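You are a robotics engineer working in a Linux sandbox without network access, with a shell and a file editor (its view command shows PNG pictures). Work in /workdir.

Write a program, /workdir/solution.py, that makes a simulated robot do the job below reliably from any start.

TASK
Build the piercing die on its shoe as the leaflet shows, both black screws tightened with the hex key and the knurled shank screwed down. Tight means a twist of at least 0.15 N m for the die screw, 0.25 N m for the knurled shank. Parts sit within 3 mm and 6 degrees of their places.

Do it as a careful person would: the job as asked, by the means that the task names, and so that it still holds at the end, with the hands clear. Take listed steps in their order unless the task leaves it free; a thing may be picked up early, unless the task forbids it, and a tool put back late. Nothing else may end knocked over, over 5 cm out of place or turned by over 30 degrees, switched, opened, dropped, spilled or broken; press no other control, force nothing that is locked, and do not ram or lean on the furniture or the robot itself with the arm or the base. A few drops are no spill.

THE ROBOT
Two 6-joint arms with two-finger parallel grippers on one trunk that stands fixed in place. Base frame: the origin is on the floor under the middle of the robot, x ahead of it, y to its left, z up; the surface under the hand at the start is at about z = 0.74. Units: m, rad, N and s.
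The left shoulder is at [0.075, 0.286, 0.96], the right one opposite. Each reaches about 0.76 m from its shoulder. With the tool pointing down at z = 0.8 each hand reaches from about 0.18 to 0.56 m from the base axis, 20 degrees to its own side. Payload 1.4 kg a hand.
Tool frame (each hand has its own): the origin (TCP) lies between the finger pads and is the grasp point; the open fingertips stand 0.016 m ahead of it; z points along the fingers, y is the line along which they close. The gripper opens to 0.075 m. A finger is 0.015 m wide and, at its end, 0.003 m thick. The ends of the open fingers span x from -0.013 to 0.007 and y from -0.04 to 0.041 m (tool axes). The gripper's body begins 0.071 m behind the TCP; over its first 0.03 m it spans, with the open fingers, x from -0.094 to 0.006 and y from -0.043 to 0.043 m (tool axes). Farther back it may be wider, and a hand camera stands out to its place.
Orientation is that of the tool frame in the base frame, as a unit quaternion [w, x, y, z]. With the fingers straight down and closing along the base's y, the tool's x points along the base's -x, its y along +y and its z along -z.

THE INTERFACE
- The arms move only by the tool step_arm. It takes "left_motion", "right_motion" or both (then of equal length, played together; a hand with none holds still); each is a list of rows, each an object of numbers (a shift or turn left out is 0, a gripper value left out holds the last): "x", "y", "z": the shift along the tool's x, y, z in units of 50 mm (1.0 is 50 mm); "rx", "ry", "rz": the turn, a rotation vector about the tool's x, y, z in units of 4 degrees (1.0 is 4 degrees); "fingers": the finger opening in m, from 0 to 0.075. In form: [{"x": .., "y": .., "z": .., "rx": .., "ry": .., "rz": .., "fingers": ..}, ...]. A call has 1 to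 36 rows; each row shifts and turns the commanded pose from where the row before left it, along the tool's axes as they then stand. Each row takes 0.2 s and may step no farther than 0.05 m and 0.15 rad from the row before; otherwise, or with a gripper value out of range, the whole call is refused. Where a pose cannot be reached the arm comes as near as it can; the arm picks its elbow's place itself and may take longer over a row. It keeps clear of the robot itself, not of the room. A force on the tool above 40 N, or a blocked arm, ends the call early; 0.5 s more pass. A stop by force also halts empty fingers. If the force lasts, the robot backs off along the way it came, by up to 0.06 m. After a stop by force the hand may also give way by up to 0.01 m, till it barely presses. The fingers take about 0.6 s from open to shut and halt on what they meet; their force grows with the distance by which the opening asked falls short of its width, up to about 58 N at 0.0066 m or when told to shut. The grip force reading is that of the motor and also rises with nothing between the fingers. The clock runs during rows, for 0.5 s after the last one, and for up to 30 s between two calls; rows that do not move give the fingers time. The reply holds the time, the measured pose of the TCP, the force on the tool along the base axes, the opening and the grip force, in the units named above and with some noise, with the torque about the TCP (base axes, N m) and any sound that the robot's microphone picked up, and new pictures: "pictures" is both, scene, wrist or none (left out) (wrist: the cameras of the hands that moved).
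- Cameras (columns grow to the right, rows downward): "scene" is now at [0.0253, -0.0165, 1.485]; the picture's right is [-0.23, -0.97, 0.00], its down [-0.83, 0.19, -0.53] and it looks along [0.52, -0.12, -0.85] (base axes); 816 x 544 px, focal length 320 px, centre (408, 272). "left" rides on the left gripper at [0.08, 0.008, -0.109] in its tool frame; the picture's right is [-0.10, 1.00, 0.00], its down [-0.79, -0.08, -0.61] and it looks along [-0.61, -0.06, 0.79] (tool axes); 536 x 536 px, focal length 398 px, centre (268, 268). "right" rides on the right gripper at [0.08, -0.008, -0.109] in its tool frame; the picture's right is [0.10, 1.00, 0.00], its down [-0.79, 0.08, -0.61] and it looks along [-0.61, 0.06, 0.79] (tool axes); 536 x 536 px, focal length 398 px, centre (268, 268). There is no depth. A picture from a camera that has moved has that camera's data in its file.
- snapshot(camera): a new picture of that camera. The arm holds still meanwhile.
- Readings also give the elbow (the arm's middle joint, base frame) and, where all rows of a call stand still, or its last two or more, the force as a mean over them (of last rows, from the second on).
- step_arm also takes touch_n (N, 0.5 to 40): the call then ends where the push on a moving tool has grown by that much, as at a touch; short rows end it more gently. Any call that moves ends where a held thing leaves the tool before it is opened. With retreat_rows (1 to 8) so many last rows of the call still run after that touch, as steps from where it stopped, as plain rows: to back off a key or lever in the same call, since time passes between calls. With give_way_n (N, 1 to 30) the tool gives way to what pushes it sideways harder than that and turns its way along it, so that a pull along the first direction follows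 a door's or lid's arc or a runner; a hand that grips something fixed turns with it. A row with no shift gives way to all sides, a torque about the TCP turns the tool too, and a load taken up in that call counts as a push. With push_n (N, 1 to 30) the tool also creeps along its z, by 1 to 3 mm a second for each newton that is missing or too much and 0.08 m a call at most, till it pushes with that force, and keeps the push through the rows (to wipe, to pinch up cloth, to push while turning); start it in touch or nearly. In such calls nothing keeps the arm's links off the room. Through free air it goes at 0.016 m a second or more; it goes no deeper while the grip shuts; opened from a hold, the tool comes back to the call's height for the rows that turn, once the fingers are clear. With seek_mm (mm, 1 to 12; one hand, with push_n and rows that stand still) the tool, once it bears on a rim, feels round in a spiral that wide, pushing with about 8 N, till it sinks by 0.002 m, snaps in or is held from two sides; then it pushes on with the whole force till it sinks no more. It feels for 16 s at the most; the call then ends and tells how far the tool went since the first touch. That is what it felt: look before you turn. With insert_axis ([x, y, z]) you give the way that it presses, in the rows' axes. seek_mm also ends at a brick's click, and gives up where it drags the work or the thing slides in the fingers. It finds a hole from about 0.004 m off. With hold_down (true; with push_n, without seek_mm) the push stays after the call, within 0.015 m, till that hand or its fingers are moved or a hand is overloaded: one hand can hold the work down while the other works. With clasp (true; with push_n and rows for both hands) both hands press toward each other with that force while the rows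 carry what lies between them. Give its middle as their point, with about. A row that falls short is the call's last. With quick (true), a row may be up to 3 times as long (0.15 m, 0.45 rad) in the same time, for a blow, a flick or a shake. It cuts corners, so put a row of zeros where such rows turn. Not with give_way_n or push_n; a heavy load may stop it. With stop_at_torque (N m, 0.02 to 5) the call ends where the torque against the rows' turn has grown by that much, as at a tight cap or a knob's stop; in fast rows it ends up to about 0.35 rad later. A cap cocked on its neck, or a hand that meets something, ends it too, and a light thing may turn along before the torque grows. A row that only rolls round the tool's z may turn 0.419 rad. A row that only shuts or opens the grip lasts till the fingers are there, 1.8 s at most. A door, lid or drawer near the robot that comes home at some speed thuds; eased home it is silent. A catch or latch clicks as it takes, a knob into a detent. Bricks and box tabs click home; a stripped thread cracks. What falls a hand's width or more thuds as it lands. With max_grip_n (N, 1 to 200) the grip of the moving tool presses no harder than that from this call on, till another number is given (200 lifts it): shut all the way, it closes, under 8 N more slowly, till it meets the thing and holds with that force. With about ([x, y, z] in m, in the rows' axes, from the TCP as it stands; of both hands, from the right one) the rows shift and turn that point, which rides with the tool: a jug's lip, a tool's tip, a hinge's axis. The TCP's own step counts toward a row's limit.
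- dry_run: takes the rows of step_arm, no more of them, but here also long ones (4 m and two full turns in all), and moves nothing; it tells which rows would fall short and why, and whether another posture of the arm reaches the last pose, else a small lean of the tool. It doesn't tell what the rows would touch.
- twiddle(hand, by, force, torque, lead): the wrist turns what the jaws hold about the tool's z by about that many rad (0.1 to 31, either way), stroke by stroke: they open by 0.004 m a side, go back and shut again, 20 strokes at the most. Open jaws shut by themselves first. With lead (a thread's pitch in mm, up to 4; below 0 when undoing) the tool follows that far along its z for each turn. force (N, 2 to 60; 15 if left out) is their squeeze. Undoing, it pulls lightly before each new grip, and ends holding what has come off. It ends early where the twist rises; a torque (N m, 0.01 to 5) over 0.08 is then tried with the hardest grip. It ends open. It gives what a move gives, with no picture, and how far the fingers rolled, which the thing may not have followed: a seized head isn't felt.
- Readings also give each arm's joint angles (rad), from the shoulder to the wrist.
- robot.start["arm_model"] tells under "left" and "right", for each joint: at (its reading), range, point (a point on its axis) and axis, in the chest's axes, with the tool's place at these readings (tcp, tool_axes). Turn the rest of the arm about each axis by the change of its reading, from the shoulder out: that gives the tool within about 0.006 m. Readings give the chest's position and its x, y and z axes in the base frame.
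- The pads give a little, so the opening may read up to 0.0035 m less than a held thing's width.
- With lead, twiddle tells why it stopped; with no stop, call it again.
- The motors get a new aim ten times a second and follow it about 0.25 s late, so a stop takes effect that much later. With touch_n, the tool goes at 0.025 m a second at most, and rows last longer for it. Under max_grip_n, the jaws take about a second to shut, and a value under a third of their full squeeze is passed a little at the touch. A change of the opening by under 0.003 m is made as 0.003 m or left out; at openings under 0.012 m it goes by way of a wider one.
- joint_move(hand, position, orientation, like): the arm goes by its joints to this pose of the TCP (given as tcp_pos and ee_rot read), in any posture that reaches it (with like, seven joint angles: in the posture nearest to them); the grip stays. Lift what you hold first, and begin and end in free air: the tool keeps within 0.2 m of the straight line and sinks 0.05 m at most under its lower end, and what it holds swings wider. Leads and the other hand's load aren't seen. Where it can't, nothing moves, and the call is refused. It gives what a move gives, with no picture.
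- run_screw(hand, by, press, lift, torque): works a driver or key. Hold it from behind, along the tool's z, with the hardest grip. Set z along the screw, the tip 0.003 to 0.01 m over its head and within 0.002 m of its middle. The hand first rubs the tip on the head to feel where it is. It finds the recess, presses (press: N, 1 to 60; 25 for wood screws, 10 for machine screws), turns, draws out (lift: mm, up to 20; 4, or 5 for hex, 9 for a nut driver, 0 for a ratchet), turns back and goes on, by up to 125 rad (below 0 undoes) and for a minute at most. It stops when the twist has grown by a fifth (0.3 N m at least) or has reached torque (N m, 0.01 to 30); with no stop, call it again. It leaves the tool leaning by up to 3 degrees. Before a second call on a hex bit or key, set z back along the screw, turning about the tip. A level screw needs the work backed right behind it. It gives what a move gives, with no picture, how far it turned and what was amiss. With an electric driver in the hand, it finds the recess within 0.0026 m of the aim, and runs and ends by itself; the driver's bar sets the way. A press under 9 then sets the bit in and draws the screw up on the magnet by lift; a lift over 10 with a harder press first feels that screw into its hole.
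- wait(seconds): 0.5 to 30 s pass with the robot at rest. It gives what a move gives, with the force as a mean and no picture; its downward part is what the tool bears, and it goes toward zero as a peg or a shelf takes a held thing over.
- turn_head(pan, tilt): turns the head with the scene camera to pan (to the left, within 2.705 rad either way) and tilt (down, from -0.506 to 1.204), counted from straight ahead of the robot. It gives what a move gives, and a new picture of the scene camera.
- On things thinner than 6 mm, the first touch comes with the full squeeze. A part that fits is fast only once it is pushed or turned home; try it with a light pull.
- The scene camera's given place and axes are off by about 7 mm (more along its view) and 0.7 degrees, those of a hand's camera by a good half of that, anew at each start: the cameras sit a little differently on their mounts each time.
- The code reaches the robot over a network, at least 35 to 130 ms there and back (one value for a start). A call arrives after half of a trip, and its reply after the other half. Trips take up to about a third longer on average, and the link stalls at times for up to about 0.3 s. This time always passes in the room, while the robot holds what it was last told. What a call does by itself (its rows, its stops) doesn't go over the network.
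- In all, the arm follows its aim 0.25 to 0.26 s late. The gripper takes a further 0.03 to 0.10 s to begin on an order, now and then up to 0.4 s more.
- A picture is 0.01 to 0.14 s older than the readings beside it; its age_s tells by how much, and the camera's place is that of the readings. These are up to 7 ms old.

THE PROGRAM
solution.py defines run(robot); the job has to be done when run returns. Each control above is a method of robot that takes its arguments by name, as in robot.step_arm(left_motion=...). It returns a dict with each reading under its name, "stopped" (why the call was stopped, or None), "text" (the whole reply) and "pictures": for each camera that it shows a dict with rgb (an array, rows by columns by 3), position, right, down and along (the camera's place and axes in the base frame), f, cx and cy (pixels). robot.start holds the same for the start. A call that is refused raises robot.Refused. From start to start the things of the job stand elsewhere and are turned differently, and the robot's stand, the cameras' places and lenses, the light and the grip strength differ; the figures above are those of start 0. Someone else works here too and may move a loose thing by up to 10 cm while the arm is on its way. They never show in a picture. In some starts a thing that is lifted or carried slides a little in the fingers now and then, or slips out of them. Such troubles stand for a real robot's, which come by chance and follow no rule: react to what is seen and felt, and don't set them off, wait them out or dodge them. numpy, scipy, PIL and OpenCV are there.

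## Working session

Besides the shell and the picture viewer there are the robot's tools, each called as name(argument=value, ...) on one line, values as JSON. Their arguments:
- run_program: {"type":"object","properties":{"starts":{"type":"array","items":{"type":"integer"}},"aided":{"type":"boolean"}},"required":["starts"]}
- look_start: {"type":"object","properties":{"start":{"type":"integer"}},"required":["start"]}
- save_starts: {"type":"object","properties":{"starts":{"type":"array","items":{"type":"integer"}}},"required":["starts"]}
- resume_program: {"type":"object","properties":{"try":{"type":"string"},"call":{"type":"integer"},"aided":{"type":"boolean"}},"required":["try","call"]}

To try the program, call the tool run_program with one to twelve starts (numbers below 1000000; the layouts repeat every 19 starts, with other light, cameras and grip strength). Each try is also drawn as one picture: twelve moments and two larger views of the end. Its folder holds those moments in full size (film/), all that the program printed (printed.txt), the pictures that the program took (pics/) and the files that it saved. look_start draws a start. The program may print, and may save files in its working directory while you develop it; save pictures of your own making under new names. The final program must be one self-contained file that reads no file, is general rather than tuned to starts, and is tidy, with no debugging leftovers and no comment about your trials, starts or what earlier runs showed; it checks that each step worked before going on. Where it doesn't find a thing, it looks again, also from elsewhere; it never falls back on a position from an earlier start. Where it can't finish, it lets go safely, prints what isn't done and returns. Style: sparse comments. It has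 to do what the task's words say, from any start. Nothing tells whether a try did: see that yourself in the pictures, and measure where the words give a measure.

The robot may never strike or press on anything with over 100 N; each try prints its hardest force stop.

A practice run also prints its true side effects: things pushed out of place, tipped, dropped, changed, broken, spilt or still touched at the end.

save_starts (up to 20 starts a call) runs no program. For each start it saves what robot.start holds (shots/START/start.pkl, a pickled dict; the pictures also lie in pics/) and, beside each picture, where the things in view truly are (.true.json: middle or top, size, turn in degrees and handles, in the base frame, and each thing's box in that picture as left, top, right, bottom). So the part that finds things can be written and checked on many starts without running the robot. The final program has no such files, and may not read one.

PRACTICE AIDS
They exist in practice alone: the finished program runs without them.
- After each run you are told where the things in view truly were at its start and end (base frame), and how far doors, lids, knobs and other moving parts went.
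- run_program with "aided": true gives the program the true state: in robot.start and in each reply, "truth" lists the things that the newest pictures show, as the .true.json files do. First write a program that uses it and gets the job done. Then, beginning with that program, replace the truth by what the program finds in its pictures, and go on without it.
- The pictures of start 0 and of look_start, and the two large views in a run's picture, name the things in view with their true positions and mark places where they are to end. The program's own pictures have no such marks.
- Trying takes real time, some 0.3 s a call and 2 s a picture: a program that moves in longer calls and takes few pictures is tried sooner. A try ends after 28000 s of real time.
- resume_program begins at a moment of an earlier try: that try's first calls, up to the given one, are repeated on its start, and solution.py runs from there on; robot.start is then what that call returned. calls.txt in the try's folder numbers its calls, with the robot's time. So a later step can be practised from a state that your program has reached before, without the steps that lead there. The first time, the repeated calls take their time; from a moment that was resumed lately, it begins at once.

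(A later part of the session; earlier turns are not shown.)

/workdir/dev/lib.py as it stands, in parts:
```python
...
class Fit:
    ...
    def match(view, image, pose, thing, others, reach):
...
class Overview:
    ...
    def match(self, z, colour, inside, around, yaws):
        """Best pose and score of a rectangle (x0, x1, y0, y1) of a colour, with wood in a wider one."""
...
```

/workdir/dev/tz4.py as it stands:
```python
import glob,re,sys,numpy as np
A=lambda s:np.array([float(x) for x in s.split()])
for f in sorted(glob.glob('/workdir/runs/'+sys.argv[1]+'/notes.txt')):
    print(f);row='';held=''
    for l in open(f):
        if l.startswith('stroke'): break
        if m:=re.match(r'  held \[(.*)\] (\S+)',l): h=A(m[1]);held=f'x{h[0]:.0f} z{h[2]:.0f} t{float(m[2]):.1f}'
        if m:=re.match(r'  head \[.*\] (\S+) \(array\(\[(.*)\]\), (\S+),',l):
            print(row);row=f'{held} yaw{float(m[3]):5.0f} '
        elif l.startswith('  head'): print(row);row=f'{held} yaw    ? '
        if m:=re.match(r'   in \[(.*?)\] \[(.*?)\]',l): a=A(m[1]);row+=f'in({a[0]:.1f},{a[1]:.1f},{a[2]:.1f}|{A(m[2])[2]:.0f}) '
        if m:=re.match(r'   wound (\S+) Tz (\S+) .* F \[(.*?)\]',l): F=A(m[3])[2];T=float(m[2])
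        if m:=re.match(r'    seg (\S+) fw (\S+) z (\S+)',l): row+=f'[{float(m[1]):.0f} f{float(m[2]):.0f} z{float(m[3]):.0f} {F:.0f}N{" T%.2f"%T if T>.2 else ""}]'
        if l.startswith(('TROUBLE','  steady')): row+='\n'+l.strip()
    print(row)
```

View /workdir/v/a.png

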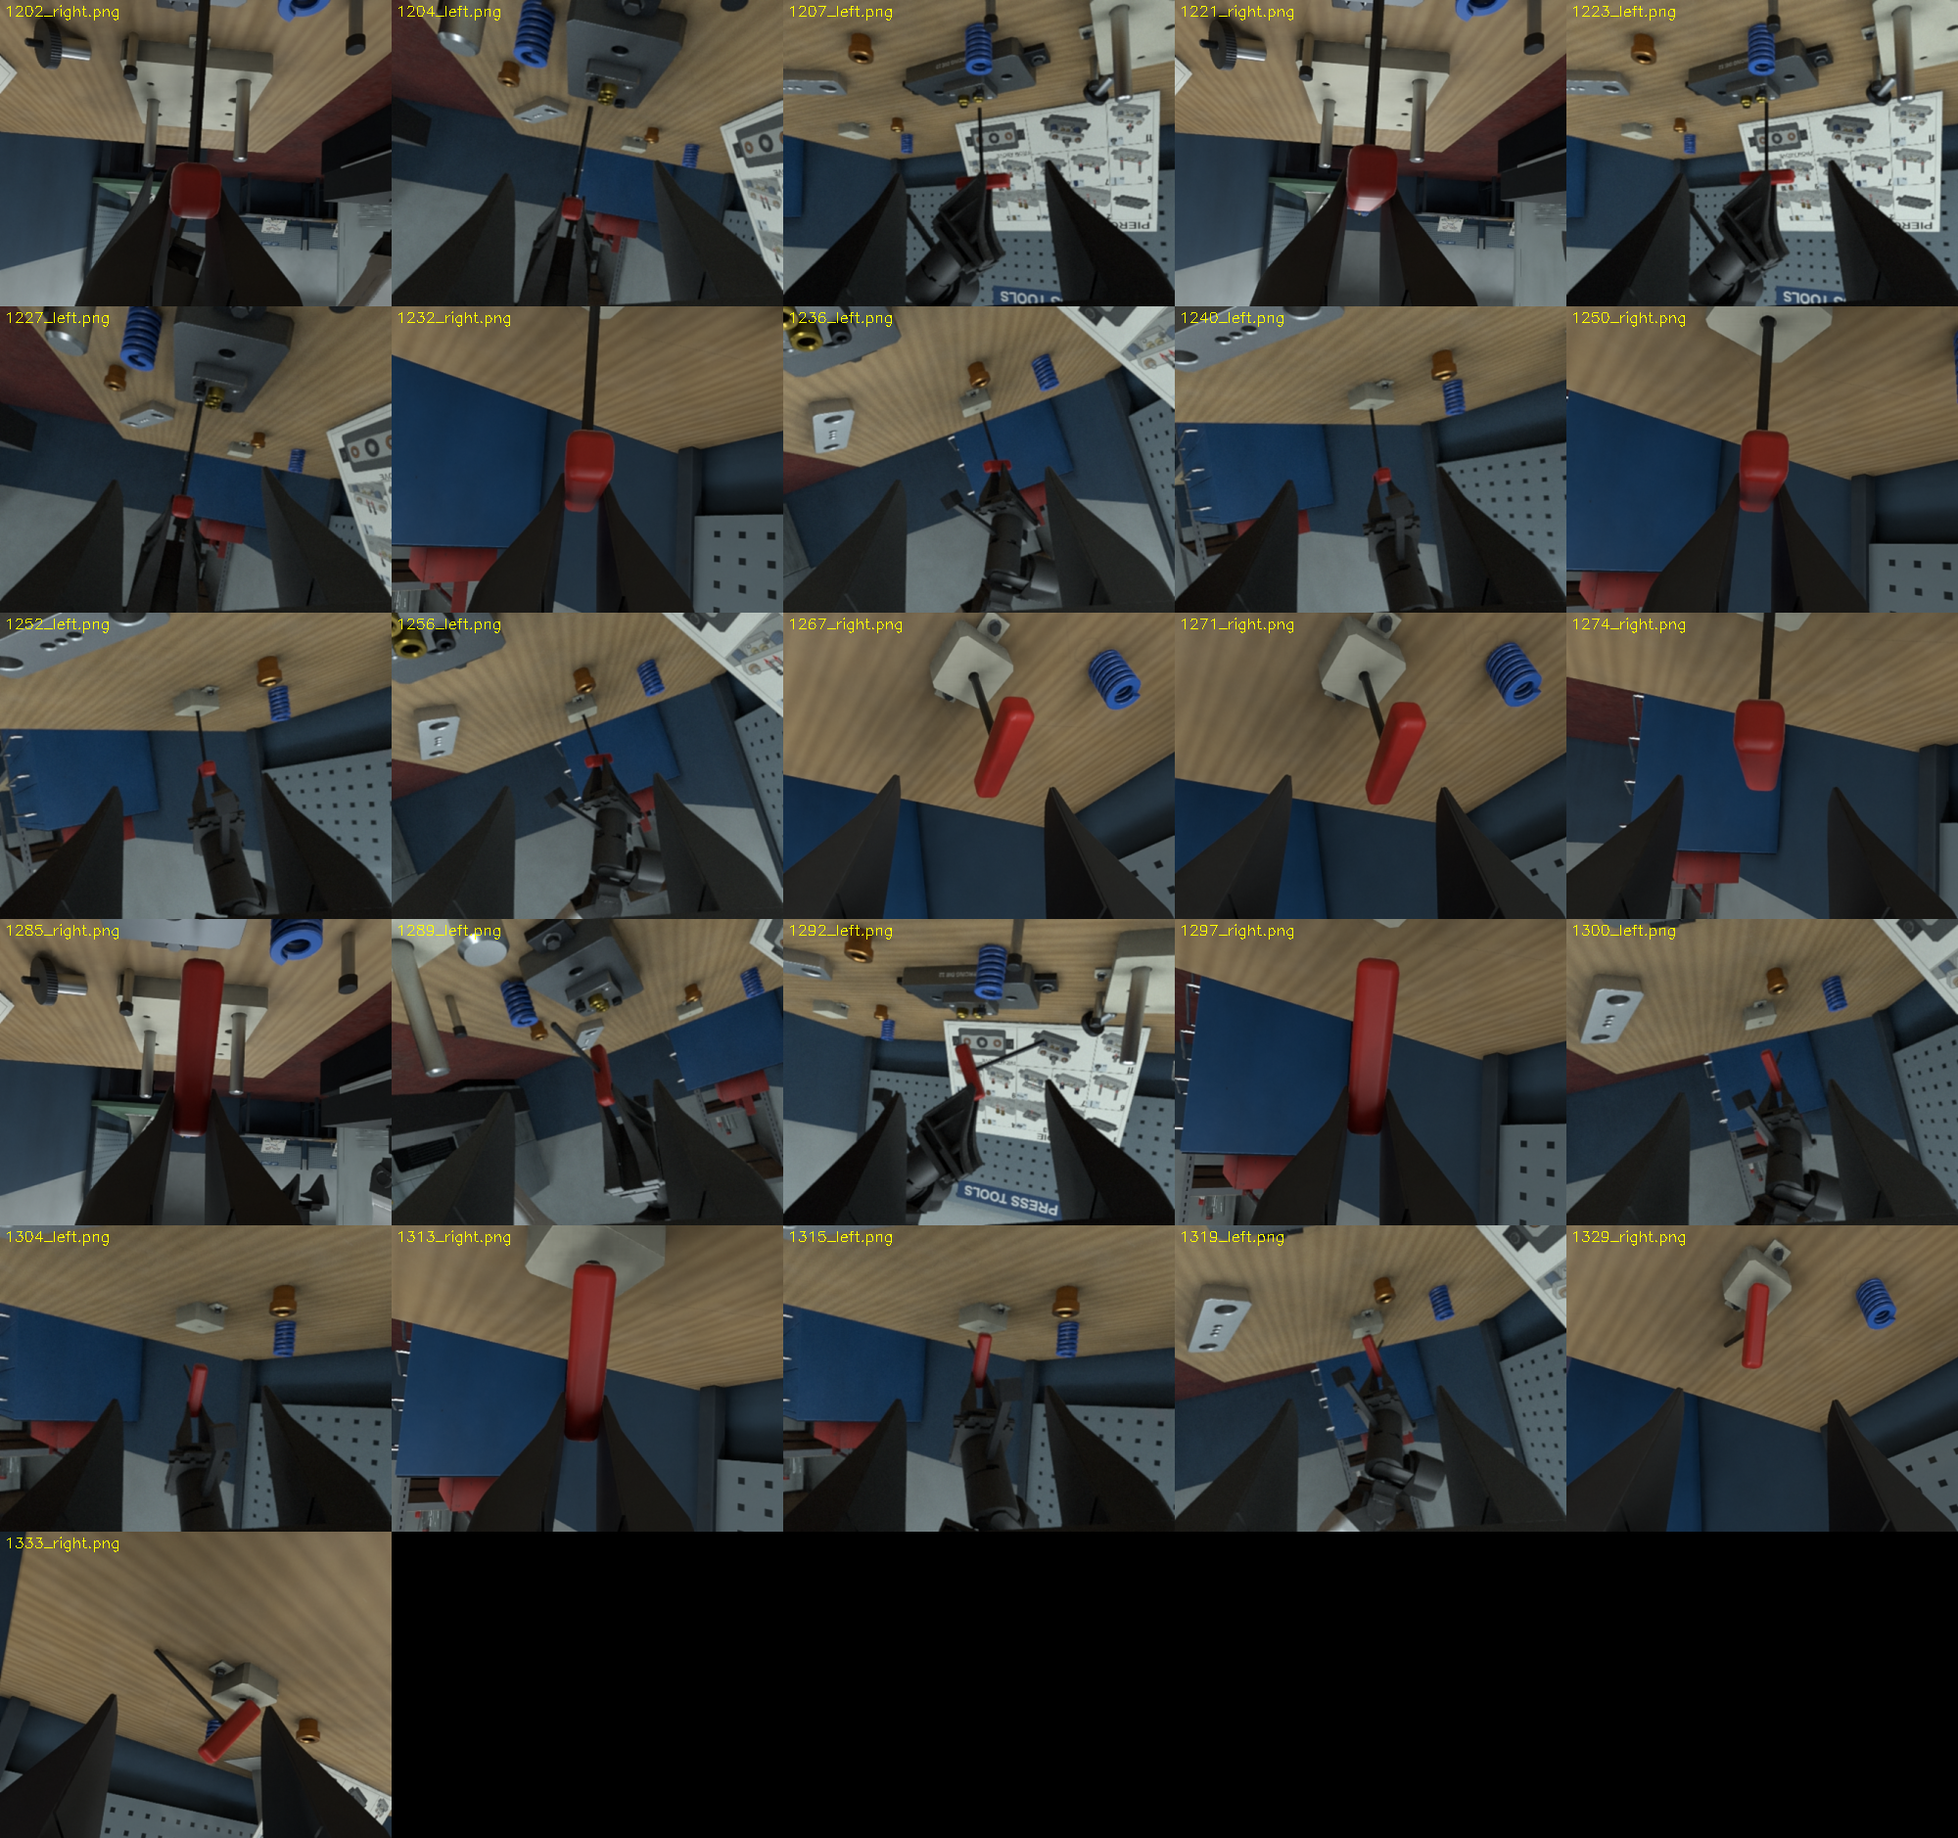

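```bash
cd /workdir; grep -n "== state" runs/072_start142/notes.txt | head -14;  grep -n "== state" runs/072_start136/notes.txt | head -14; cat dev/x_common.py | sed -n 1,80p | cut -c1-220; cat dev/x_t.py; grep -n -A22 "^def wide_fit\|^def slipping" src/m4_edges.py | grep -v dbg; grep -n -B3 -A12 "key did not come" runs/059_start49/notes.txt | cut -c1-170 | head -70
```

```text
54:== state 197 
55:== state 197 fit a pin
70:== state 230 fit a pin
85:== state 263 fit a block
104:== state 295 fit a button
128:== state 326 fit a button
148:== state 362 fit a screw
170:== state 407 fit a screw
210:== state 473 tighten the screws
218:== state 488 
557:== state 876 
953:== state 1317 
973:== state 1354 put the key back
976:== state 1358 fit a pillar
54:== state 186 
55:== state 186 fit a pin
74:== state 220 fit a pin
92:== state 254 fit a block
110:== state 286 fit a button
132:== state 317 fit a button
162:== state 352 fit a screw
186:== state 384 fit a screw
225:== state 446 tighten the screws
233:== state 461 
552:== state 742 
896:== state 1043 
914:== state 1073 put the key back
917:== state 1076 fit a pillar


import sys,types
_m=types.ModuleType('lib');_m.__dict__.update(globals());sys.modules['lib']=_m
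for _c in list(globals().values()):
    if isinstance(_c,type) and _c.__module__=='<run_path>': _c.__module__='lib'
KIND={'guide pillar':'pillar','dowel pin':'pin','die button':'button','die spring':'spring','punch':'punch','die screw':'screw','guide bush':'bush','punch plate':'plate','die block':'block','knurled shank':'shank','red h
def finish(b,extra=None):
    st={k:v for k,v in b.robot.start.items() if k!='pictures'}
    st['pictures']={k:{a:c for a,c in v.items() if a!='rgb'} for k,v in b.robot.start['pictures'].items()}
    pickle.dump(dict(start=st,log=LOG,err=[a.error for a in b.arms],things=[(t.kind,t.pose) for t in b.things],sight=[(s[0].name,s[1],s[2],s[3].kind,s[4],s[5]) for s in b.calibration.sightings],tips=[(v.arm.name,p) for v
def gather(b,r):
    if not hasattr(b,'alltruth'): b.alltruth={}
    if r.get('truth'): b.truth=r['truth']
    for t in r.get('truth') or []: b.alltruth[(t['name'],tuple(np.round(t['centre'],2)))]=t
def snap(b,arm,tag=''):
    r=b.robot.snapshot(camera=arm.name);gather(b,r);v=View(r['pictures'][arm.name],arm)
    LOG.append(('pic',arm.name,tag,v.rgb,arm.q,arm.slack,arm.width));return v
def shot(b,v,tag,*things,half=110):
    import copy
    b.shots=getattr(b,'shots',0)+1
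    if not os.path.exists('shots'): os.mkdir('shots')
    im=np.clip((v.rgb[:,:,::-1]/255.)**.8*255,0,255).astype(np.uint8);s=360/half/2
    c=np.clip(v.project(things[0].middle).astype(int),half,536-half)
    im=cv2.resize(im[c[1]-half:c[1]+half,c[0]-half:c[0]+half],(360,360),interpolation=cv2.INTER_CUBIC)
    for t,col in zip(things,[(0,255,0),(0,255,255),(255,0,255),(255,255,0)]):
        P=edge_points(v,t,t.pose,[o for o in b.things if o is not t and o.kind!=t.kind or norm(o.middle-t.middle)>20])[0]
        for p in v.project(apply(t.pose,P)): cv2.circle(im,tuple(np.round(((p-c+half+.5)*s-.5)*8).astype(int).tolist()),6,col,-1,cv2.LINE_AA,3)
    cv2.putText(im,f'{b.calls} {tag} {things[0].kind}',(3,14),0,.5,(255,255,255),1,cv2.LINE_AA)
    cv2.imwrite(f'shots/{b.calls:04d}_{b.shots:03d}_{tag}.png',im)
    pickle.dump(dict(view=v,tag=tag,things=things,all=b.things,held=b.held,grip=b.grip,bench=b.bench),open(f'shots/{b.calls:04d}_{b.shots:03d}_{tag}.pkl','wb'))
def save(b,tag=''):
    st={k:v for k,v in b.__dict__.items() if k not in('robot','reply','views','truth')}
    pickle.dump(st,open(f'state{b.calls}.pkl','wb'));note('== state',b.calls,tag)
Stance.skew=0.0
def restore(cls,robot,f):
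    b=cls.__new__(cls);b.__dict__.update(pickle.load(open('/workdir/runs/'+f,'rb')));b.robot=robot;b.views=[];b.__dict__.setdefault('holder',None);b.__dict__.setdefault('doubt',1.0);b.clouds={a:hand_cloud(a.side) for a i
    for t in b.things: t.shape=SHAPES[t.kind]
    b.home=Seat(b.home.pose,[b.stand],25)
    for a in b.arms: a.__dict__.setdefault("astray",np.zeros(3));a.set_error(a.error)
    return b
def bye(b):
    for a in b.arms: b.park(a)
    b.robot.turn_head(pan=2.6,tilt=-0.4)


def tr(b,*names):
    return [(t['name'][:9],np.array(t['centre'])*1e3-BENCH,t['yaw'],t['tilt']) for t in getattr(b,'truth',[]) if any(n in t['name'] for n in names)]
def watch(b,arm,point,dist=170,tilt=(10,45)):
    obstacles=Obstacles(b.others());cloud=b.cloud(arm,75);best=None
    for _ in range(400):
        x=b.random.uniform((dist,-60,tilt[0],-10),(dist+120,60,tilt[1],10));T=b.aim(arm,point,*x)
        if arm.margin(T)>.05 and b.gap(cloud,T,obstacles)>15 and not Obstacles(b.others(b.key)).hidden(point[None],(T@arm.eye)[:3,3])[0]:
            c=x[0]+abs(x[1])
            if best is None or c<best[0]: best=(c,T)
    return best[1]

def run(robot):
    b=restore(Builder,robot,'@RESUME@')
    arm,hold=b.holder,b.origin.hold
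    for screw in b.parts('screw',True):
        stroke=Stroke(b,b.key,shift(*screw.pose[:2,3],48),arm,hold,18,20,(126,66))
        try: b.tighten(screw,stroke)
        except Trouble as e: note('TROUBLE',e);break
126:def wide_fit(views, thing, pose, freedom, others, random):
127-    """The better of the fits from a pose and from the most promising one farther off."""
128-    ways, outlines = motions(views, thing, pose, freedom), []
129-    for view in views:
130-        points, tangents = (a[::2] for a in edge_points(view, thing, pose, others))
131-        along = unit(view.project(apply(pose, points + 0.1 * tangents)) - view.project(apply(pose, points)))
132-        outlines.append((points, 1.5 * along[:, ::-1] * (-1, 1), cv2.GaussianBlur(view.image, (0, 0), 1)))
133-    best = np.zeros(ways.shape[2])
134-    for block in (slice(freedom.shape[1]), slice(freedom.shape[1], None)) * 2:
135-        draws = np.tile(best, (1200, 1))
136-        draws[1:, block] = random.normal(size=draws[1:, block].shape) * random.uniform(0.3, 3, (1199, 1))
137-        score = -1.5 * (draws ** 2).sum(1)
138-        for view, way, (points, across, image) in zip(views, ways, outlines):
139-            moves = (draws @ way.T)[:, None]
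140-            pixels = view.project(apply(pose, points + moves[..., :3] + np.cross(moves[..., 3:], points)))
141-            score += np.minimum(norm(sample(image, pixels + across) - sample(image, pixels - across), axis=2), 30).sum(1)
142-        best = draws[score.argmax()]
143-    near, far = (Fit(views, thing, pose, freedom, others, (reach, 3, 2, 2), start) for reach, start in ((6, 0), (3, best)))
145-    return far if far.share * far.count ** 0.5 > 1.03 * near.share * near.count ** 0.5 else near
146-
147-
148-def freedom(pose, *motions):
--
160:def slipping(grip):
161-    """The ways in which a held thing may sit otherwise in the fingers."""
162-    return adjoint(inverse(grip) @ shift(z=8)) @ np.diag([1.5, 0.5, 1.5, 0.006, 0.025, 0.006])
163-
164-
165-def loose(mm, angle):
166-    return np.diag([mm] * 3 + [angle] * 3)
167-
168-
169-def register(view, thing, others, span):
170-    """Fits the pose of a big thing that may lie span pixels from where it is expected."""
171-    if span < 8:
172-        return Fit([view], thing, thing.pose, loose(3, 0.015), others, (span, 3, 2, 2))
173-    image = view.image
174-    slope = np.sqrt((cv2.Sobel(image, -1, 1, 0) ** 2 + cv2.Sobel(image, -1, 0, 1) ** 2).sum(2))
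175-    slope = cv2.GaussianBlur(np.minimum(slope, 100), (0, 0), 2) * view.free
176-    offsets = np.mgrid[-span:span + 1:2, -span:span + 1:2].reshape(2, -1).T
177-    fits = []
178-    for turn in (0, -0.05, 0.05) if span > 25 else (0,):
179-        pose = thing.pose @ rot_z(turn)
180-        points = edge_points(view, thing, pose, others)[0]
181-        if len(points):
182-            best = offsets[sample(slope, view.project(apply(pose, points)) + offsets[:, None]).mean(1).argmax()]
777-  sight key 0.37 123 [ 1.19 -3.55  0.47]
778-   miss [ 0.02  0.52 -0.03]
779-  grip 0.0 6.75 [-1.05 -1.01  0.35 -0.09  0.04  0.14]
780:LOST the key did not come between the fingers
781-sweep 79 13 9 0
782-  part key [ 536.8 -588.4    9. ] 90 0.89 2647 7.51
783-key plan right 0.97 2.29 tilt 0 [ 0.   10.54 78.47] drop 0 [ 536.8 -588.4    9. ] to [444.24  36.53   6.  ]
784-  spot key q 0.93 1.0 share 0.36 164 [-3.5  4.5  0. ] [-0.06 -0.47  0.11 -0.39]
785-   miss [0.09 0.32 0.27]
786-  grip 0.0 6.75 [ 0.3   0.71  1.02 -0.02  0.26  0.12]
787:LOST the key did not come between the fingers
788-  lag right [ 3.51 -0.45  3.76] [ 2.11 -0.4   1.63] None
789-sweep 78 10 3 0
790-  part key [ 537.08 -588.13    9.  ] 90 0.88 2440 7.22
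791-key plan right 1.13 1.44 tilt 0 [ 0.    9.18 81.25] drop 0 [ 537.08 -588.13    9.  ] to [443.01 -13.45   6.  ]
792-  spot key q 0.68 0.85 share 0.09 100 [-1.  3.  0.] [-0.18 -0.93 -0.23  0.47]
793-    wide 0.28 124 0.4 123
794-  sight key 0.4 123 [-0.41  1.76  0.08]
795-   miss [ 0.45 -0.13 -0.69]
796-  grip 0.0 6.75 [ 0.63  1.08 -0.46  0.06  0.1  -0.17]
797:LOST the key did not come between the fingers
798-sweep 79 11 5 0
799-  part key [ 536.91 -589.22    9.  ] 90 1.01 2976 7.88
800-key plan right 1.01 2.29 tilt 0 [ 0.   10.54 78.47] drop 0 [ 536.91 -589.22    9.  ] to [444.24  36.53   6.  ]
801-  spot key q 1.18 1.0 share 0.45 164 [-2.  0.  0.] [-0.43  0.48  0.1  -0.16]
802-   miss [0.51 0.21 0.49]
803-  grip 0.0 6.75 [ 0.73  0.32  0.85  0.07  0.22 -0.23]
804:LOST the key did not come between the fingers
805-  settle 2 [-5.6  0.3 -0.6] [ 0.03 -0.04  0.02]
806-sweep 78 12 4 0
807-  part key [ 537.56 -587.9     9.  ] 90 0.88 2531 7.91
808-key plan right 3.48 0.97 tilt 0 [ 0.    7.1  68.53] drop 0 [ 537.56 -587.9     9.  ] to [443.01 -13.45   6.  ]
809-  spot key q 0.9 0.91 share 0.14 100 [-1.5  4.   0. ] [-0.47 -0.99 -0.02  0.49]
810-    wide 0.29 133 0.36 133
811-  sight key 0.36 133 [0.9  3.24 0.34]
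812-   miss [ 0.14 -0.28 -0.16]
813-  grip 0.0 6.75 [-1.51 -1.41 -0.37  0.09  0.05  0.11]
814:LOST the key did not come between the fingers
815-sweep 78 11 5 0
816-  part key [ 536.89 -588.58    9.  ] 90 1.01 2898 7.74
817-key plan right 1.13 1.44 tilt 0 [ 0.    9.18 66.25] drop 0 [ 536.89 -588.58    9.  ] to [443.01 -13.45   6.  ]
818-  spot key q 0.81 0.78 share 0.09 97 [-0.5  2.   0. ] [-0.05 -0.75 -0.14  0.33]
819-    wide 0.31 127 0.31 126
820-  sight key 0.31 127 [0.86 0.84 1.06]
821-   miss [ 0.49 -0.17 -0.3 ]
822-  grip 0.0 6.75 [-1.5  -0.74  0.33  0.09  0.06 -0.07]
823:LOST the key did not come between the fingers
824-sweep 79 12 1 0
825-  part key [ 537.1  -588.45    9.  ] 90 0.79 2206 7.75
826-key plan right 3.48 0.97 tilt 0 [ 0.    7.1  68.53] drop 0 [ 537.1  -588.45    9.  ] to [443.01 -13.45   6.  ]
827-  spot key q 0.79 0.88 share 0.16 106 [-0.5  3.   0. ] [-0.11 -1.24 -0.22  0.34]
828-    wide 0.36 129 0.35 133
829-  sight key 0.36 129 [-1.39 -0.07  0.62]
830-   miss [ 0.5   0.31 -0.07]
831-  grip 0.0 6.75 [ 0.78 -0.19  0.05  0.17  0.13 -0.07]
832:LOST the key did not come between the fingers
833-sweep 78 11 0 0
834-  part key [ 537.32 -587.56    9.  ] 90 0.82 2402 7.79
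835-key plan right 0.99 2.29 tilt 0 [ 0.   10.54 78.47] drop 0 [ 537.32 -587.56    9.  ] to [444.24  36.53   6.  ]
836-  spot key q 1.29 1.0 share 0.43 164 [-1.5 -1.   0. ] [-0.4   0.19  0.2  -0.08]
837-   miss [-1.05  0.43 -0.39]
838-  grip 0.0 6.75 [0.98 0.85 1.99 0.08 0.13 0.1 ]
839:LOST the key did not come between the fingers
840-sweep 78 12 3 0
841-  part key [ 437.93 -613.37    9.  ] 90 1.98 6095 7.22
842-key plan right 0.77 0.84 tilt 180 [ -0.   -10.28  55.8 ] drop 0 [ 437.93 -613.37    9.  ] to [303.28 148.28   9.  ]
843-  spot key q 1.78 0.73 share 0.71 181 [7.5 1.  0. ] [-1.49  0.14 -0.41  0.01]
844-   miss [ 0.63 -0.21  0.35]
845-  grip 5.4 6.75 [-0.44 -0.81  0.94  0.03  0.17 -0.  ]
846-    wide 0.96 89 0.96 89
```

```bash
cd /workdir; sed -n '735,776p;846,960p' runs/059_start49/notes.txt | grep -v "host\|wide\|lag\|settle" | cut -c1-190; sed -n 148,160p src/m4_edges.py
```

```text
  PECK -1.31 -1.23 inf
   track 3 0.77 158 [ 1.44 -0.29  0.34] slip [-0.3  -0.26 -0.14 -0.01 -0.6   0.09] arm [-1.06  4.7  -4.32] [2.07 1.57 1.6 ]
   miss [ 0.43 -0.27 -0.52]
   down 8.37 2.29 [ 2.57 -2.88] F [-6.2  4.9  5.3] 1.1
   track 3 0.87 148 [1.91 1.58 0.48] slip [ 0.29  0.15 -0.07  0.07  0.43  0.01] arm [ 1.    5.71 -3.76] [2.07 0.71 1.75]
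  foot [  6.57  -3.46 -10.04]
  PECK 0.41 -1.75 inf
   track 3 0.83 156 [-0.28 -0.27 -0.76] slip [ 0.04 -0.34 -0.34  0.01 -0.62  0.01] arm [ 0.74  5.95 -4.51] [2.02 0.7  0.95]
   miss [ 0.61 -0.07 -2.07]
   down 6.64 1.2 [ 1.2  -1.42] F [-0.1  0.   4.1] -0.5
   track 3 0.81 143 [0.01 0.93 0.49] slip [ 0.25  0.14 -0.34  0.02  0.15  0.1 ] arm [ 0.73  6.44 -4.  ] [2.08 1.57 1.75]
  foot [ 5.21 -2.07 -9.92]
   down 8.65 -1 [ 6.53 -5.45] F [ 2.7 -1.7  4.9] 3
  sight key 0.25 67 [ 0.3   0.5  -0.25]
LOST the key does not stand in its hole
sweep 61 13 8 0
  part key [ 537.48 -588.39    9.  ] 90 0.91 2707 7.73
== state 1460 put the key back
key plan right 1.13 1.44 tilt 0 [ 0.    9.18 81.25] drop 0 [ 537.48 -588.39    9.  ] to [443.01 -13.45   6.  ]
  spot key q 0.75 0.83 share 0.3 129 [ 0.5 -4.5  0. ] [-1.18  1.13 -0.25  0.16]
   track 1 0.96 89 [-0.78  0.04 -0.96] slip [ 0.84  0.45  0.41  0.22 -0.18  0.03] arm [ 0.  0. -0.] [0.1  0.58 0.61]
   miss [0.25 0.31 0.  ]
   down 1.08 -1 [ 0.59 -1.12] F [0.6 2.  1.3] 1.4
key plan left 0.54 3.84 tilt 0 [ -0.   -10.    64.83] drop 4 [345. 190.   9.] to [443.01 -13.45   6.  ]
  spot key q 2.63 0.71 share 0.96 142 [3. 1. 0.] [-0.49 -0.68  0.26  0.13]
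   miss [ 0.29 -0.64 -0.87]
  grip 5.8 6.75 [ 0.68 -0.84 -0.51 -0.05  0.05  0.18]
  vantages 100 [(271, -93, 18), (326, -161, 23)] barred 1
   track 3 0.83 239 [-2.19  3.25 -1.97] slip [ 0.72 -0.17 -1.03 -0.01 -0.24 -0.06] arm [-1.98  2.29 -1.64] [0.35 0.44 0.29]
   miss [-0.14 -0.27  0.58]
   down -2.16 -1 [-0.95  0.94] F [-1.5  0.9  0.9] 1.8
   track 3 0.7 243 [-0.88  0.56  0.81] slip [-0.2   0.02 -0.18 -0.09  0.13  0.03] arm [-2.91  2.7  -0.98] [0.35 0.5  0.25]
  foot [ -0.75  -0.24 -15.31]
  sight key 0.86 102 [-0.03  4.55 -3.37]
GAVE UP the key could not be brought to its place
== state 1942 
def freedom(pose, *motions):
    """Twists in a thing's frame for motions in the world: (direction, size) or (axis, size, point)."""
    columns = [np.r_[np.multiply(m[0], m[1]), 0, 0, 0] if len(m) == 2
               else m[1] * np.r_[np.cross(m[2], m[0]), m[0]] for m in motions]
    return adjoint(inverse(pose)) @ np.array(columns).T


def sliding(thing, pose, mm, angle, lift=0.01):
    middle = apply(pose, UP * thing.shape.height / 2)
    return freedom(pose, ((1, 0, 0), mm), ((0, 1, 0), mm), (UP, lift), (UP, angle, middle))


def slipping(grip):
```

```bash
cd /workdir; for r in runs/072*; do echo $r; grep "^  held\|TROUBLE the key\|^  steady" $r/notes.txt | sed -E 's/^  held \[ *([-0-9.]+) +([-0-9.]+) +([-0-9.]+) *\] ([0-9.]+).*/\1,\3,\4/; s/^  steady.*/|/; s/TROUBLE.*/XX/' | awk -F, '{if (NF==3) printf "%.0f/%.0f/%.0f ",$1,$2,$3; else printf "%s ",$0}'; echo; done; sed -i "s/A=lambda s:np.array(\[float(x) for x in s.split()\])/A=lambda s:np.array([float(x) for x in s.replace(',',' ').split()])/" dev/tz4.py; python dev/tz4.py 072_start141 | cut -c1-200 | head -48
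```

```text
runs/072_start135
-0/-2/0 | -0/-2/0 0/-2/1 -0/-2/0 -0/-2/0 0/-2/1 0/-2/1 0/-2/1 0/-0/3 1/1/3 1/1/4 1/1/4 1/1/4 1/1/4 1/1/4 1/1/4 0/2/4 | 1/5/6 2/7/8 1/8/9 1/8/9 1/8/9 1/8/9 1/9/9 1/9/9 1/8/9 1/9/9 1/9/9 2/9/12 XX -1/-0/1 | -1/-1/2 -1/-0/2 -2/-0/2 -1/-0/2 
runs/072_start136
1/-3/1 | 1/-3/1 1/-3/1 1/-3/1 1/-3/1 1/-3/1 1/-3/1 1/-3/1 1/-3/1 1/-3/1 1/-3/1 2/-3/1 2/-3/1 2/-3/1 2/-3/1 2/-3/1 2/-3/1 | 2/-2/1 2/-2/1 2/-2/1 2/-2/1 2/-2/1 2/-2/1 2/-3/1 2/-2/1 3/-3/1 2/-2/1 2/-2/1 3/-2/1 2/-2/1 3/-2/1 3/-2/1 
runs/072_start137
-0/0/0 | 0/0/1 0/0/0 0/0/0 1/0/0 1/1/0 1/1/0 1/1/0 1/1/0 2/1/0 2/1/1 2/1/0 2/1/1 2/2/1 2/2/1 2/2/1 3/1/1 | 4/1/1 5/1/0 5/0/1 4/1/1 5/2/1 5/2/1 6/2/1 5/1/1 5/1/2 5/1/2 5/0/2 5/0/2 4/-0/3 4/1/3 
runs/072_start138
1/-1/1 | 1/-1/1 1/-2/1 2/-2/1 2/-2/1 2/-2/1 2/-2/1 2/-2/1 2/-1/1 2/-2/1 2/-2/1 2/-2/1 2/-2/1 2/-2/1 2/-1/1 2/-2/1 2/-2/1 3/-2/1 3/-2/1 | 3/-2/1 3/-2/1 3/-2/1 3/-2/1 3/-2/1 3/-2/1 3/-2/1 4/-2/1 4/-2/1 4/-2/1 4/-2/1 4/-2/1 4/-2/1 4/-2/1 4/-2/1 4/-2/1 4/-2/1 4/-2/1 
runs/072_start139
-1/1/2 | -3/1/2 -3/2/2 -3/2/2 -4/2/2 -4/2/3 -4/2/3 -3/3/3 -4/3/3 -3/3/3 -3/4/4 -3/4/4 -3/4/4 -3/4/4 -3/4/4 -2/5/4 -2/5/4 -2/5/4 -1/5/4 | -0/5/4 -0/5/4 -0/5/5 -0/5/5 -0/5/5 0/6/5 0/6/5 1/6/5 1/7/5 1/7/5 1/7/6 1/7/6 1/8/6 1/8/6 2/8/6 
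runs/072_start140
2/0/1 | 1/0/1 1/1/0 1/1/0 1/1/0 2/1/0 2/1/0 2/1/0 2/2/0 2/2/0 2/2/0 3/2/1 3/2/1 3/2/1 3/2/1 3/2/1 3/3/1 | 2/3/1 2/3/1 3/3/1 3/4/2 3/4/2 3/4/2 3/4/2 3/4/2 4/4/2 4/4/2 4/5/3 4/5/3 4/5/3 4/5/3 
runs/072_start141
2/5/2 | 2/6/2 2/6/1 2/6/1 3/6/1 3/6/1 3/9/3 3/10/3 3/11/4 4/11/4 4/11/3 4/11/3 4/11/3 4/11/3 4/11/3 5/11/3 5/11/3 5/11/3 | 5/12/3 5/12/3 5/12/3 5/12/3 XX 1/-2/1 | 1/-2/0 1/2/2 1/4/3 2/6/4 2/6/4 2/6/4 2/6/4 2/6/4 2/7/4 3/6/4 2/12/6 3/12/7 XX 0/-1/0 | 1/-1/0 1/-1/0 1/-1/1 
runs/072_start142
-5/0/2 | -7/2/3 -7/2/3 -7/2/3 -7/2/4 -7/2/4 -6/3/4 -6/3/4 -6/3/4 -7/3/4 -6/4/4 -6/4/4 -6/4/5 -5/4/5 -5/4/5 -5/4/5 | -4/4/5 -3/5/5 -3/5/5 -3/5/5 -3/6/5 -3/6/6 -2/6/5 -2/6/6 -2/6/6 -2/6/6 -2/7/6 -1/7/6 -1/8/6 -1/8/6 -1/8/6 -1/8/6 
/workdir/runs/072_start141/notes.txt

steady [-0.65 -0.58 -0.99]
x2 z6 t1.6 yaw -178 in(0.0,0.2,-1.9|4) [-3 f3 z-3 1N][-3 f3 z-3 -1N][-4 f3 z-3 1N][-4 f2 z-4 0N][-4 f1 z-4 -1N]
x2 z6 t1.5 yaw   72 in(-0.3,-0.2,-1.5|6) [-2 f2 z-2 4N][-1 f2 z-1 0N][-2 f1 z-0 3N][-1 f-0 z-1 -0N][-2 f0 z-1 -1N]
x2 z6 t1.3 yaw   71 in(-0.3,1.3,-3.0|1) [-4 f1 z-4 2N][-4 f2 z-5 -0N][-4 f2 z-4 -4N][-4 f1 z-4 -3N][-4 f0 z-4 -3N]
x3 z6 t1.3 yaw  -49 in(-0.4,-0.3,-1.1|2) [-3 f2 z-2 0N][-4 f2 z-2 0N][-4 f3 z-3 2N][-4 f2 z-3 -2N][-4 f1 z-3 -1N]
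x3 z6 t1.1 yaw -169 in(-0.9,0.3,-1.3|5) [-2 f2 z-3 1N][-3 f2 z-3 -4N][-4 f3 z-3 -2N][-4 f2 z-3 -2N][-4 f1 z-3 -2N]
x3 z9 t2.8 yaw   71 in(0.4,0.6,-1.9|2) [-4 f1 z-4 2N][-4 f2 z-4 -1N][-4 f2 z-4 -1N][-4 f2 z-4 -2N][-4 f0 z-5 -3N]
x3 z10 t3.4 yaw  -49 in(-0.8,0.2,-2.3|6) [-2 f2 z-4 -0N][-3 f2 z-4 -2N][-4 f2 z-5 -1N][-4 f2 z-4 -3N][-4 f1 z-4 -3N]
x3 z11 t3.6 yaw -169 in(0.0,0.1,-1.8|3) [-3 f0 z-5 -0N][-4 f1 z-5 -0N][-4 f1 z-5 -4N][-4 f1 z-5 -2N][-4 f0 z-5 -1N]
x4 z11 t3.5 yaw   71 in(-0.6,1.3,-3.4|0) [-4 f2 z-5 -0N][-4 f2 z-5 0N][-4 f2 z-5 -2N][-4 f1 z-5 -2N][-4 f1 z-5 -4N]
x4 z11 t3.5 yaw  -49 in(-0.6,0.1,-0.8|5) [-2 f2 z-4 -1N][-4 f2 z-4 1N][-4 f2 z-4 0N][-4 f2 z-4 -2N][-4 f1 z-4 -1N]
x4 z11 t3.4 yaw -169 in(0.8,0.5,-0.7|6) [-2 f2 z-4 -1N][-3 f2 z-4 0N][-4 f2 z-4 -6N][-4 f2 z-4 -1N][-4 f1 z-4 -3N]
x4 z11 t3.3 yaw   71 in(-0.8,0.4,-1.6|5) [-2 f2 z-3 -1N][-3 f3 z-3 -1N][-4 f3 z-4 1N][-4 f2 z-4 -3N][-4 f1 z-4 -4N]
x4 z11 t3.2 yaw  -49 in(1.2,0.6,-2.1|5) [-3 f3 z-1 3N][-2 f4 z-1 1N][-3 f2 z-2 -1N][-4 f1 z-2 -2N][-4 f0 z-4 -1N]
x4 z11 t3.1 yaw  -49 in(0.5,-0.0,-3.2|1) [-4 f2 z-6 1N][-4 f2 z-5 -0N][-4 f2 z-6 -5N][-4 f1 z-5 -3N][-4 f0 z-5 -2N]
x5 z11 t3.1 yaw -169 in(0.1,-0.1,-3.4|1) [-4 f1 z-5 0N][-4 f0 z-5 -1N T0.61]
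x5 z11 t3.3 yaw  160 in(-1.1,-0.5,-1.3|4) [-3 f3 z-2 1N][-3 f2 z-3 -1N T0.63]
steady [-1.1  -0.71  0.09]
x5 z12 t3.1 yaw  150 in(-0.6,-0.2,-0.3|7) [-2 f2 z-1 2N][-2 f2 z-3 -0N][-3 f2 z-4 -3N][-4 f1 z-4 -4N][-4 f1 z-4 -2N]
x5 z12 t3.0 yaw   65 in(0.8,0.2,-0.5|1) [-4 f1 z-6 -0N][-4 f1 z-6 -1N][-4 f2 z-6 -4N][-4 f1 z-5 -4N][-4 f0 z-5 -4N]
x5 z12 t3.0 yaw  -55 in(1.0,0.1,-1.7|1) [-4 f1 z-5 -0N][-4 f1 z-5 -1N][-4 f1 z-5 0N][-4 f1 z-5 -4N][-4 f0 z-5 -3N]
TROUBLE the key has slipped in the fingers
steady [-1.06 -0.62  0.25]
x1 z-2 t0.5 yaw -175 in(0.9,0.3,-2.5|5) [-3 f2 z-3 1N][-3 f2 z-3 -1N][-4 f2 z-3 1N][-4 f1 z-3 -4N][-4 f0 z-3 1N]
x1 z2 t2.2 yaw   65 in(-0.3,0.1,-2.1|-0) [-4 f1 z-5 -1N][-4 f1 z-5 -0N][-4 f1 z-5 -4N][-4 f0 z-5 -3N][-4 f-0 z-5 -3N]
x1 z4 t3.2 yaw  -55 in(-1.1,-0.7,-2.0|-0) [-4 f2 z-4 1N][-4 f2 z-5 0N][-4 f2 z-5 -5N][-4 f1 z-5 -3N][-4 f0 z-5 -3N]
x2 z6 t4.0 yaw -175 in(-1.8,-1.1,-2.6|4) [-3 f2 z-4 -1N][-4 f2 z-4 -0N][-4 f1 z-4 -4N][-4 f0 z-5 -3N][-4 f-0 z-4 -3N]
x2 z6 t4.0 yaw   65 in(1.0,0.4,-1.8|5) [-2 f3 z-1 4N][-2 f2 z-2 -0N][-3 f2 z-3 -0N][-4 f1 z-2 -0N][-4 f0 z-4 -2N]
x2 z6 t3.9 yaw   62 in(-0.3,1.1,-2.5|-0) [-4 f2 z-5 -3N][-4 f2 z-6 1N][-4 f2 z-5 -2N][-4 f1 z-5 -3N][-4 f0 z-5 -4N]
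x2 z6 t3.9 yaw  -55 in(0.5,0.2,-1.8|2) [-4 f2 z-5 1N][-4 f2 z-5 0N][-4 f2 z-5 -3N][-4 f2 z-5 3N][-4 f1 z-5 -4N]
x2 z6 t3.7 yaw -175 in(-1.6,-0.8,-1.1|2) [-3 f2 z-4 -1N][-4 f2 z-4 2N][-4 f2 z-5 -1N][-4 f1 z-5 -2N][-4 f1 z-4 -1N]
x2 z7 t3.6 yaw   65 in(-0.5,0.6,-2.2|1) [-4 f2 z-5 -1N][-4 f2 z-5 -2N][-4 f2 z-5 -2N][-4 f1 z-5 -3N][-4 f1 z-5 -3N]
x3 z6 t3.6 yaw  -55 in(-1.5,-0.3,-1.5|2) [-3 f2 z-4 0N][-4 f2 z-5 -0N][-4 f2 z-5 -3N][-4 f1 z-5 -4N][-4 f0 z-5 -3N]
x2 z12 t6.0 yaw -175 in(-0.9,0.5,-2.1|1) [-4 f1 z-5 0N][-4 f1 z-5 2N][-4 f1 z-5 -4N T0.53]
TROUBLE the key has slipped in the fingers
steady [-1.06 -0.28  0.02]
x1 z-1 t0.1 yaw  129 in(-0.1,0.8,-1.6|6) [-2 f3 z-0 1N][-2 f4 z-1 1N][-3 f3 z-2 2N][-3 f2 z-1 -1N][-4 f1 z-3 1N]
x1 z-1 t0.4 yaw  129 in(0.2,0.2,-3.5|1) [-4 f2 z-4 1N T0.61]
x1 z-1 t0.6 yaw  125 in(-0.0,0.7,-2.6|0) [-4 f3 z-4 2N T0.75]
```

```bash
cd /workdir; export OMP_NUM_THREADS=1; python - <<'E'
import glob,re,numpy as np
v=[]
for f in glob.glob('/workdir/runs/0[67][0-9]*/notes.txt'):
    key=False
    for l in open(f):
        if re.match(r'(\w+) plan',l): key=l.startswith('key')
        if key and (m:=re.match(r'   track (\d) (\S+) (\d+)',l)): v.append((float(m[2]),int(m[1]),int(m[3]),f.split('/')[-2]))
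v.sort();print(len(v),v[:14],np.percentile([x[0] for x in v],[1,5,50]))
E
grep -n "doubt" src/*.py | cut -c1-150
```

```text
1792 [(0.58, 3, 323, '067_start133'), (0.59, 3, 316, '067_start132'), (0.62, 3, 280, '067_start132'), (0.65, 2, 143, '067_start131'), (0.67, 2, 122, '063_start112'), (0.67, 3, 284, '067_start128'), (0.67, 3, 286, '067_start130'), (0.68, 3, 256, '067_start130'), (0.68, 3, 282, '067_start128'), (0.69, 2, 133, '072_start135'), (0.69, 3, 255, '067_start130'), (0.69, 3, 285, '067_start130'), (0.69, 3, 289, '060_start56'), (0.7, 2, 115, '060_start24')] [0.7  0.75 0.84]
src/m4b_calib.py:46:    def doubt(self, view, thing):
src/m4b_calib.py:62:        fit = register(view, thing, others, self.doubt(view, thing))
src/m4b_calib.py:63:        note('  sight', view.arm.name, thing.kind, self.doubt(view, thing), fit.count, fit.share, untwist(inverse(thing.pose) @ fi
src/m5_body.py:45:        self.holder, self.held, self.grip, self.clamp, self.doubt = None, None, np.eye(4), 0.0, 1.0
src/m6_survey.py:171:    def search(self, centre, radius, doubt):
src/m6_survey.py:172:        """Looks around a point for the missing parts, and for those that were thought to lie within doubt of it."""
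src/m6_survey.py:173:        self.things = [t for t in self.things if t in self.fixed() or norm((t.middle - centre)[:2]) >= doubt]
src/m6_survey.py:184:        for radius, doubt in ((130, 130), (300, 130), (np.inf, 0), (np.inf, np.inf)):
src/m6_survey.py:185:            self.search(thing.middle, radius, doubt)
src/m8_hands.py:72:    def fit_in_hand(self, views, tool, grip, doubt=1.0):
src/m8_hands.py:73:        return wide_fit(views, self.held, tool @ grip, doubt * slipping(grip), self.others(), self.random)
src/m8_hands.py:88:        fit = self.fit_in_hand(views, tool, self.grip, self.doubt)
src/m8_hands.py:106:            self.grip, self.doubt = inverse(tool) @ fit.poses[0], 0.6
src/m8_hands.py:256:        self.grip, self.doubt = twist(slip) @ inverse(hold.pose), 1.0
src/m8_hands.py:268:            self.doubt = 1.0
src/m8_hands.py:299:        """Lowers the held part, and looks where the feel leaves a doubt. Returns how far it stuck short, or inf."""
```

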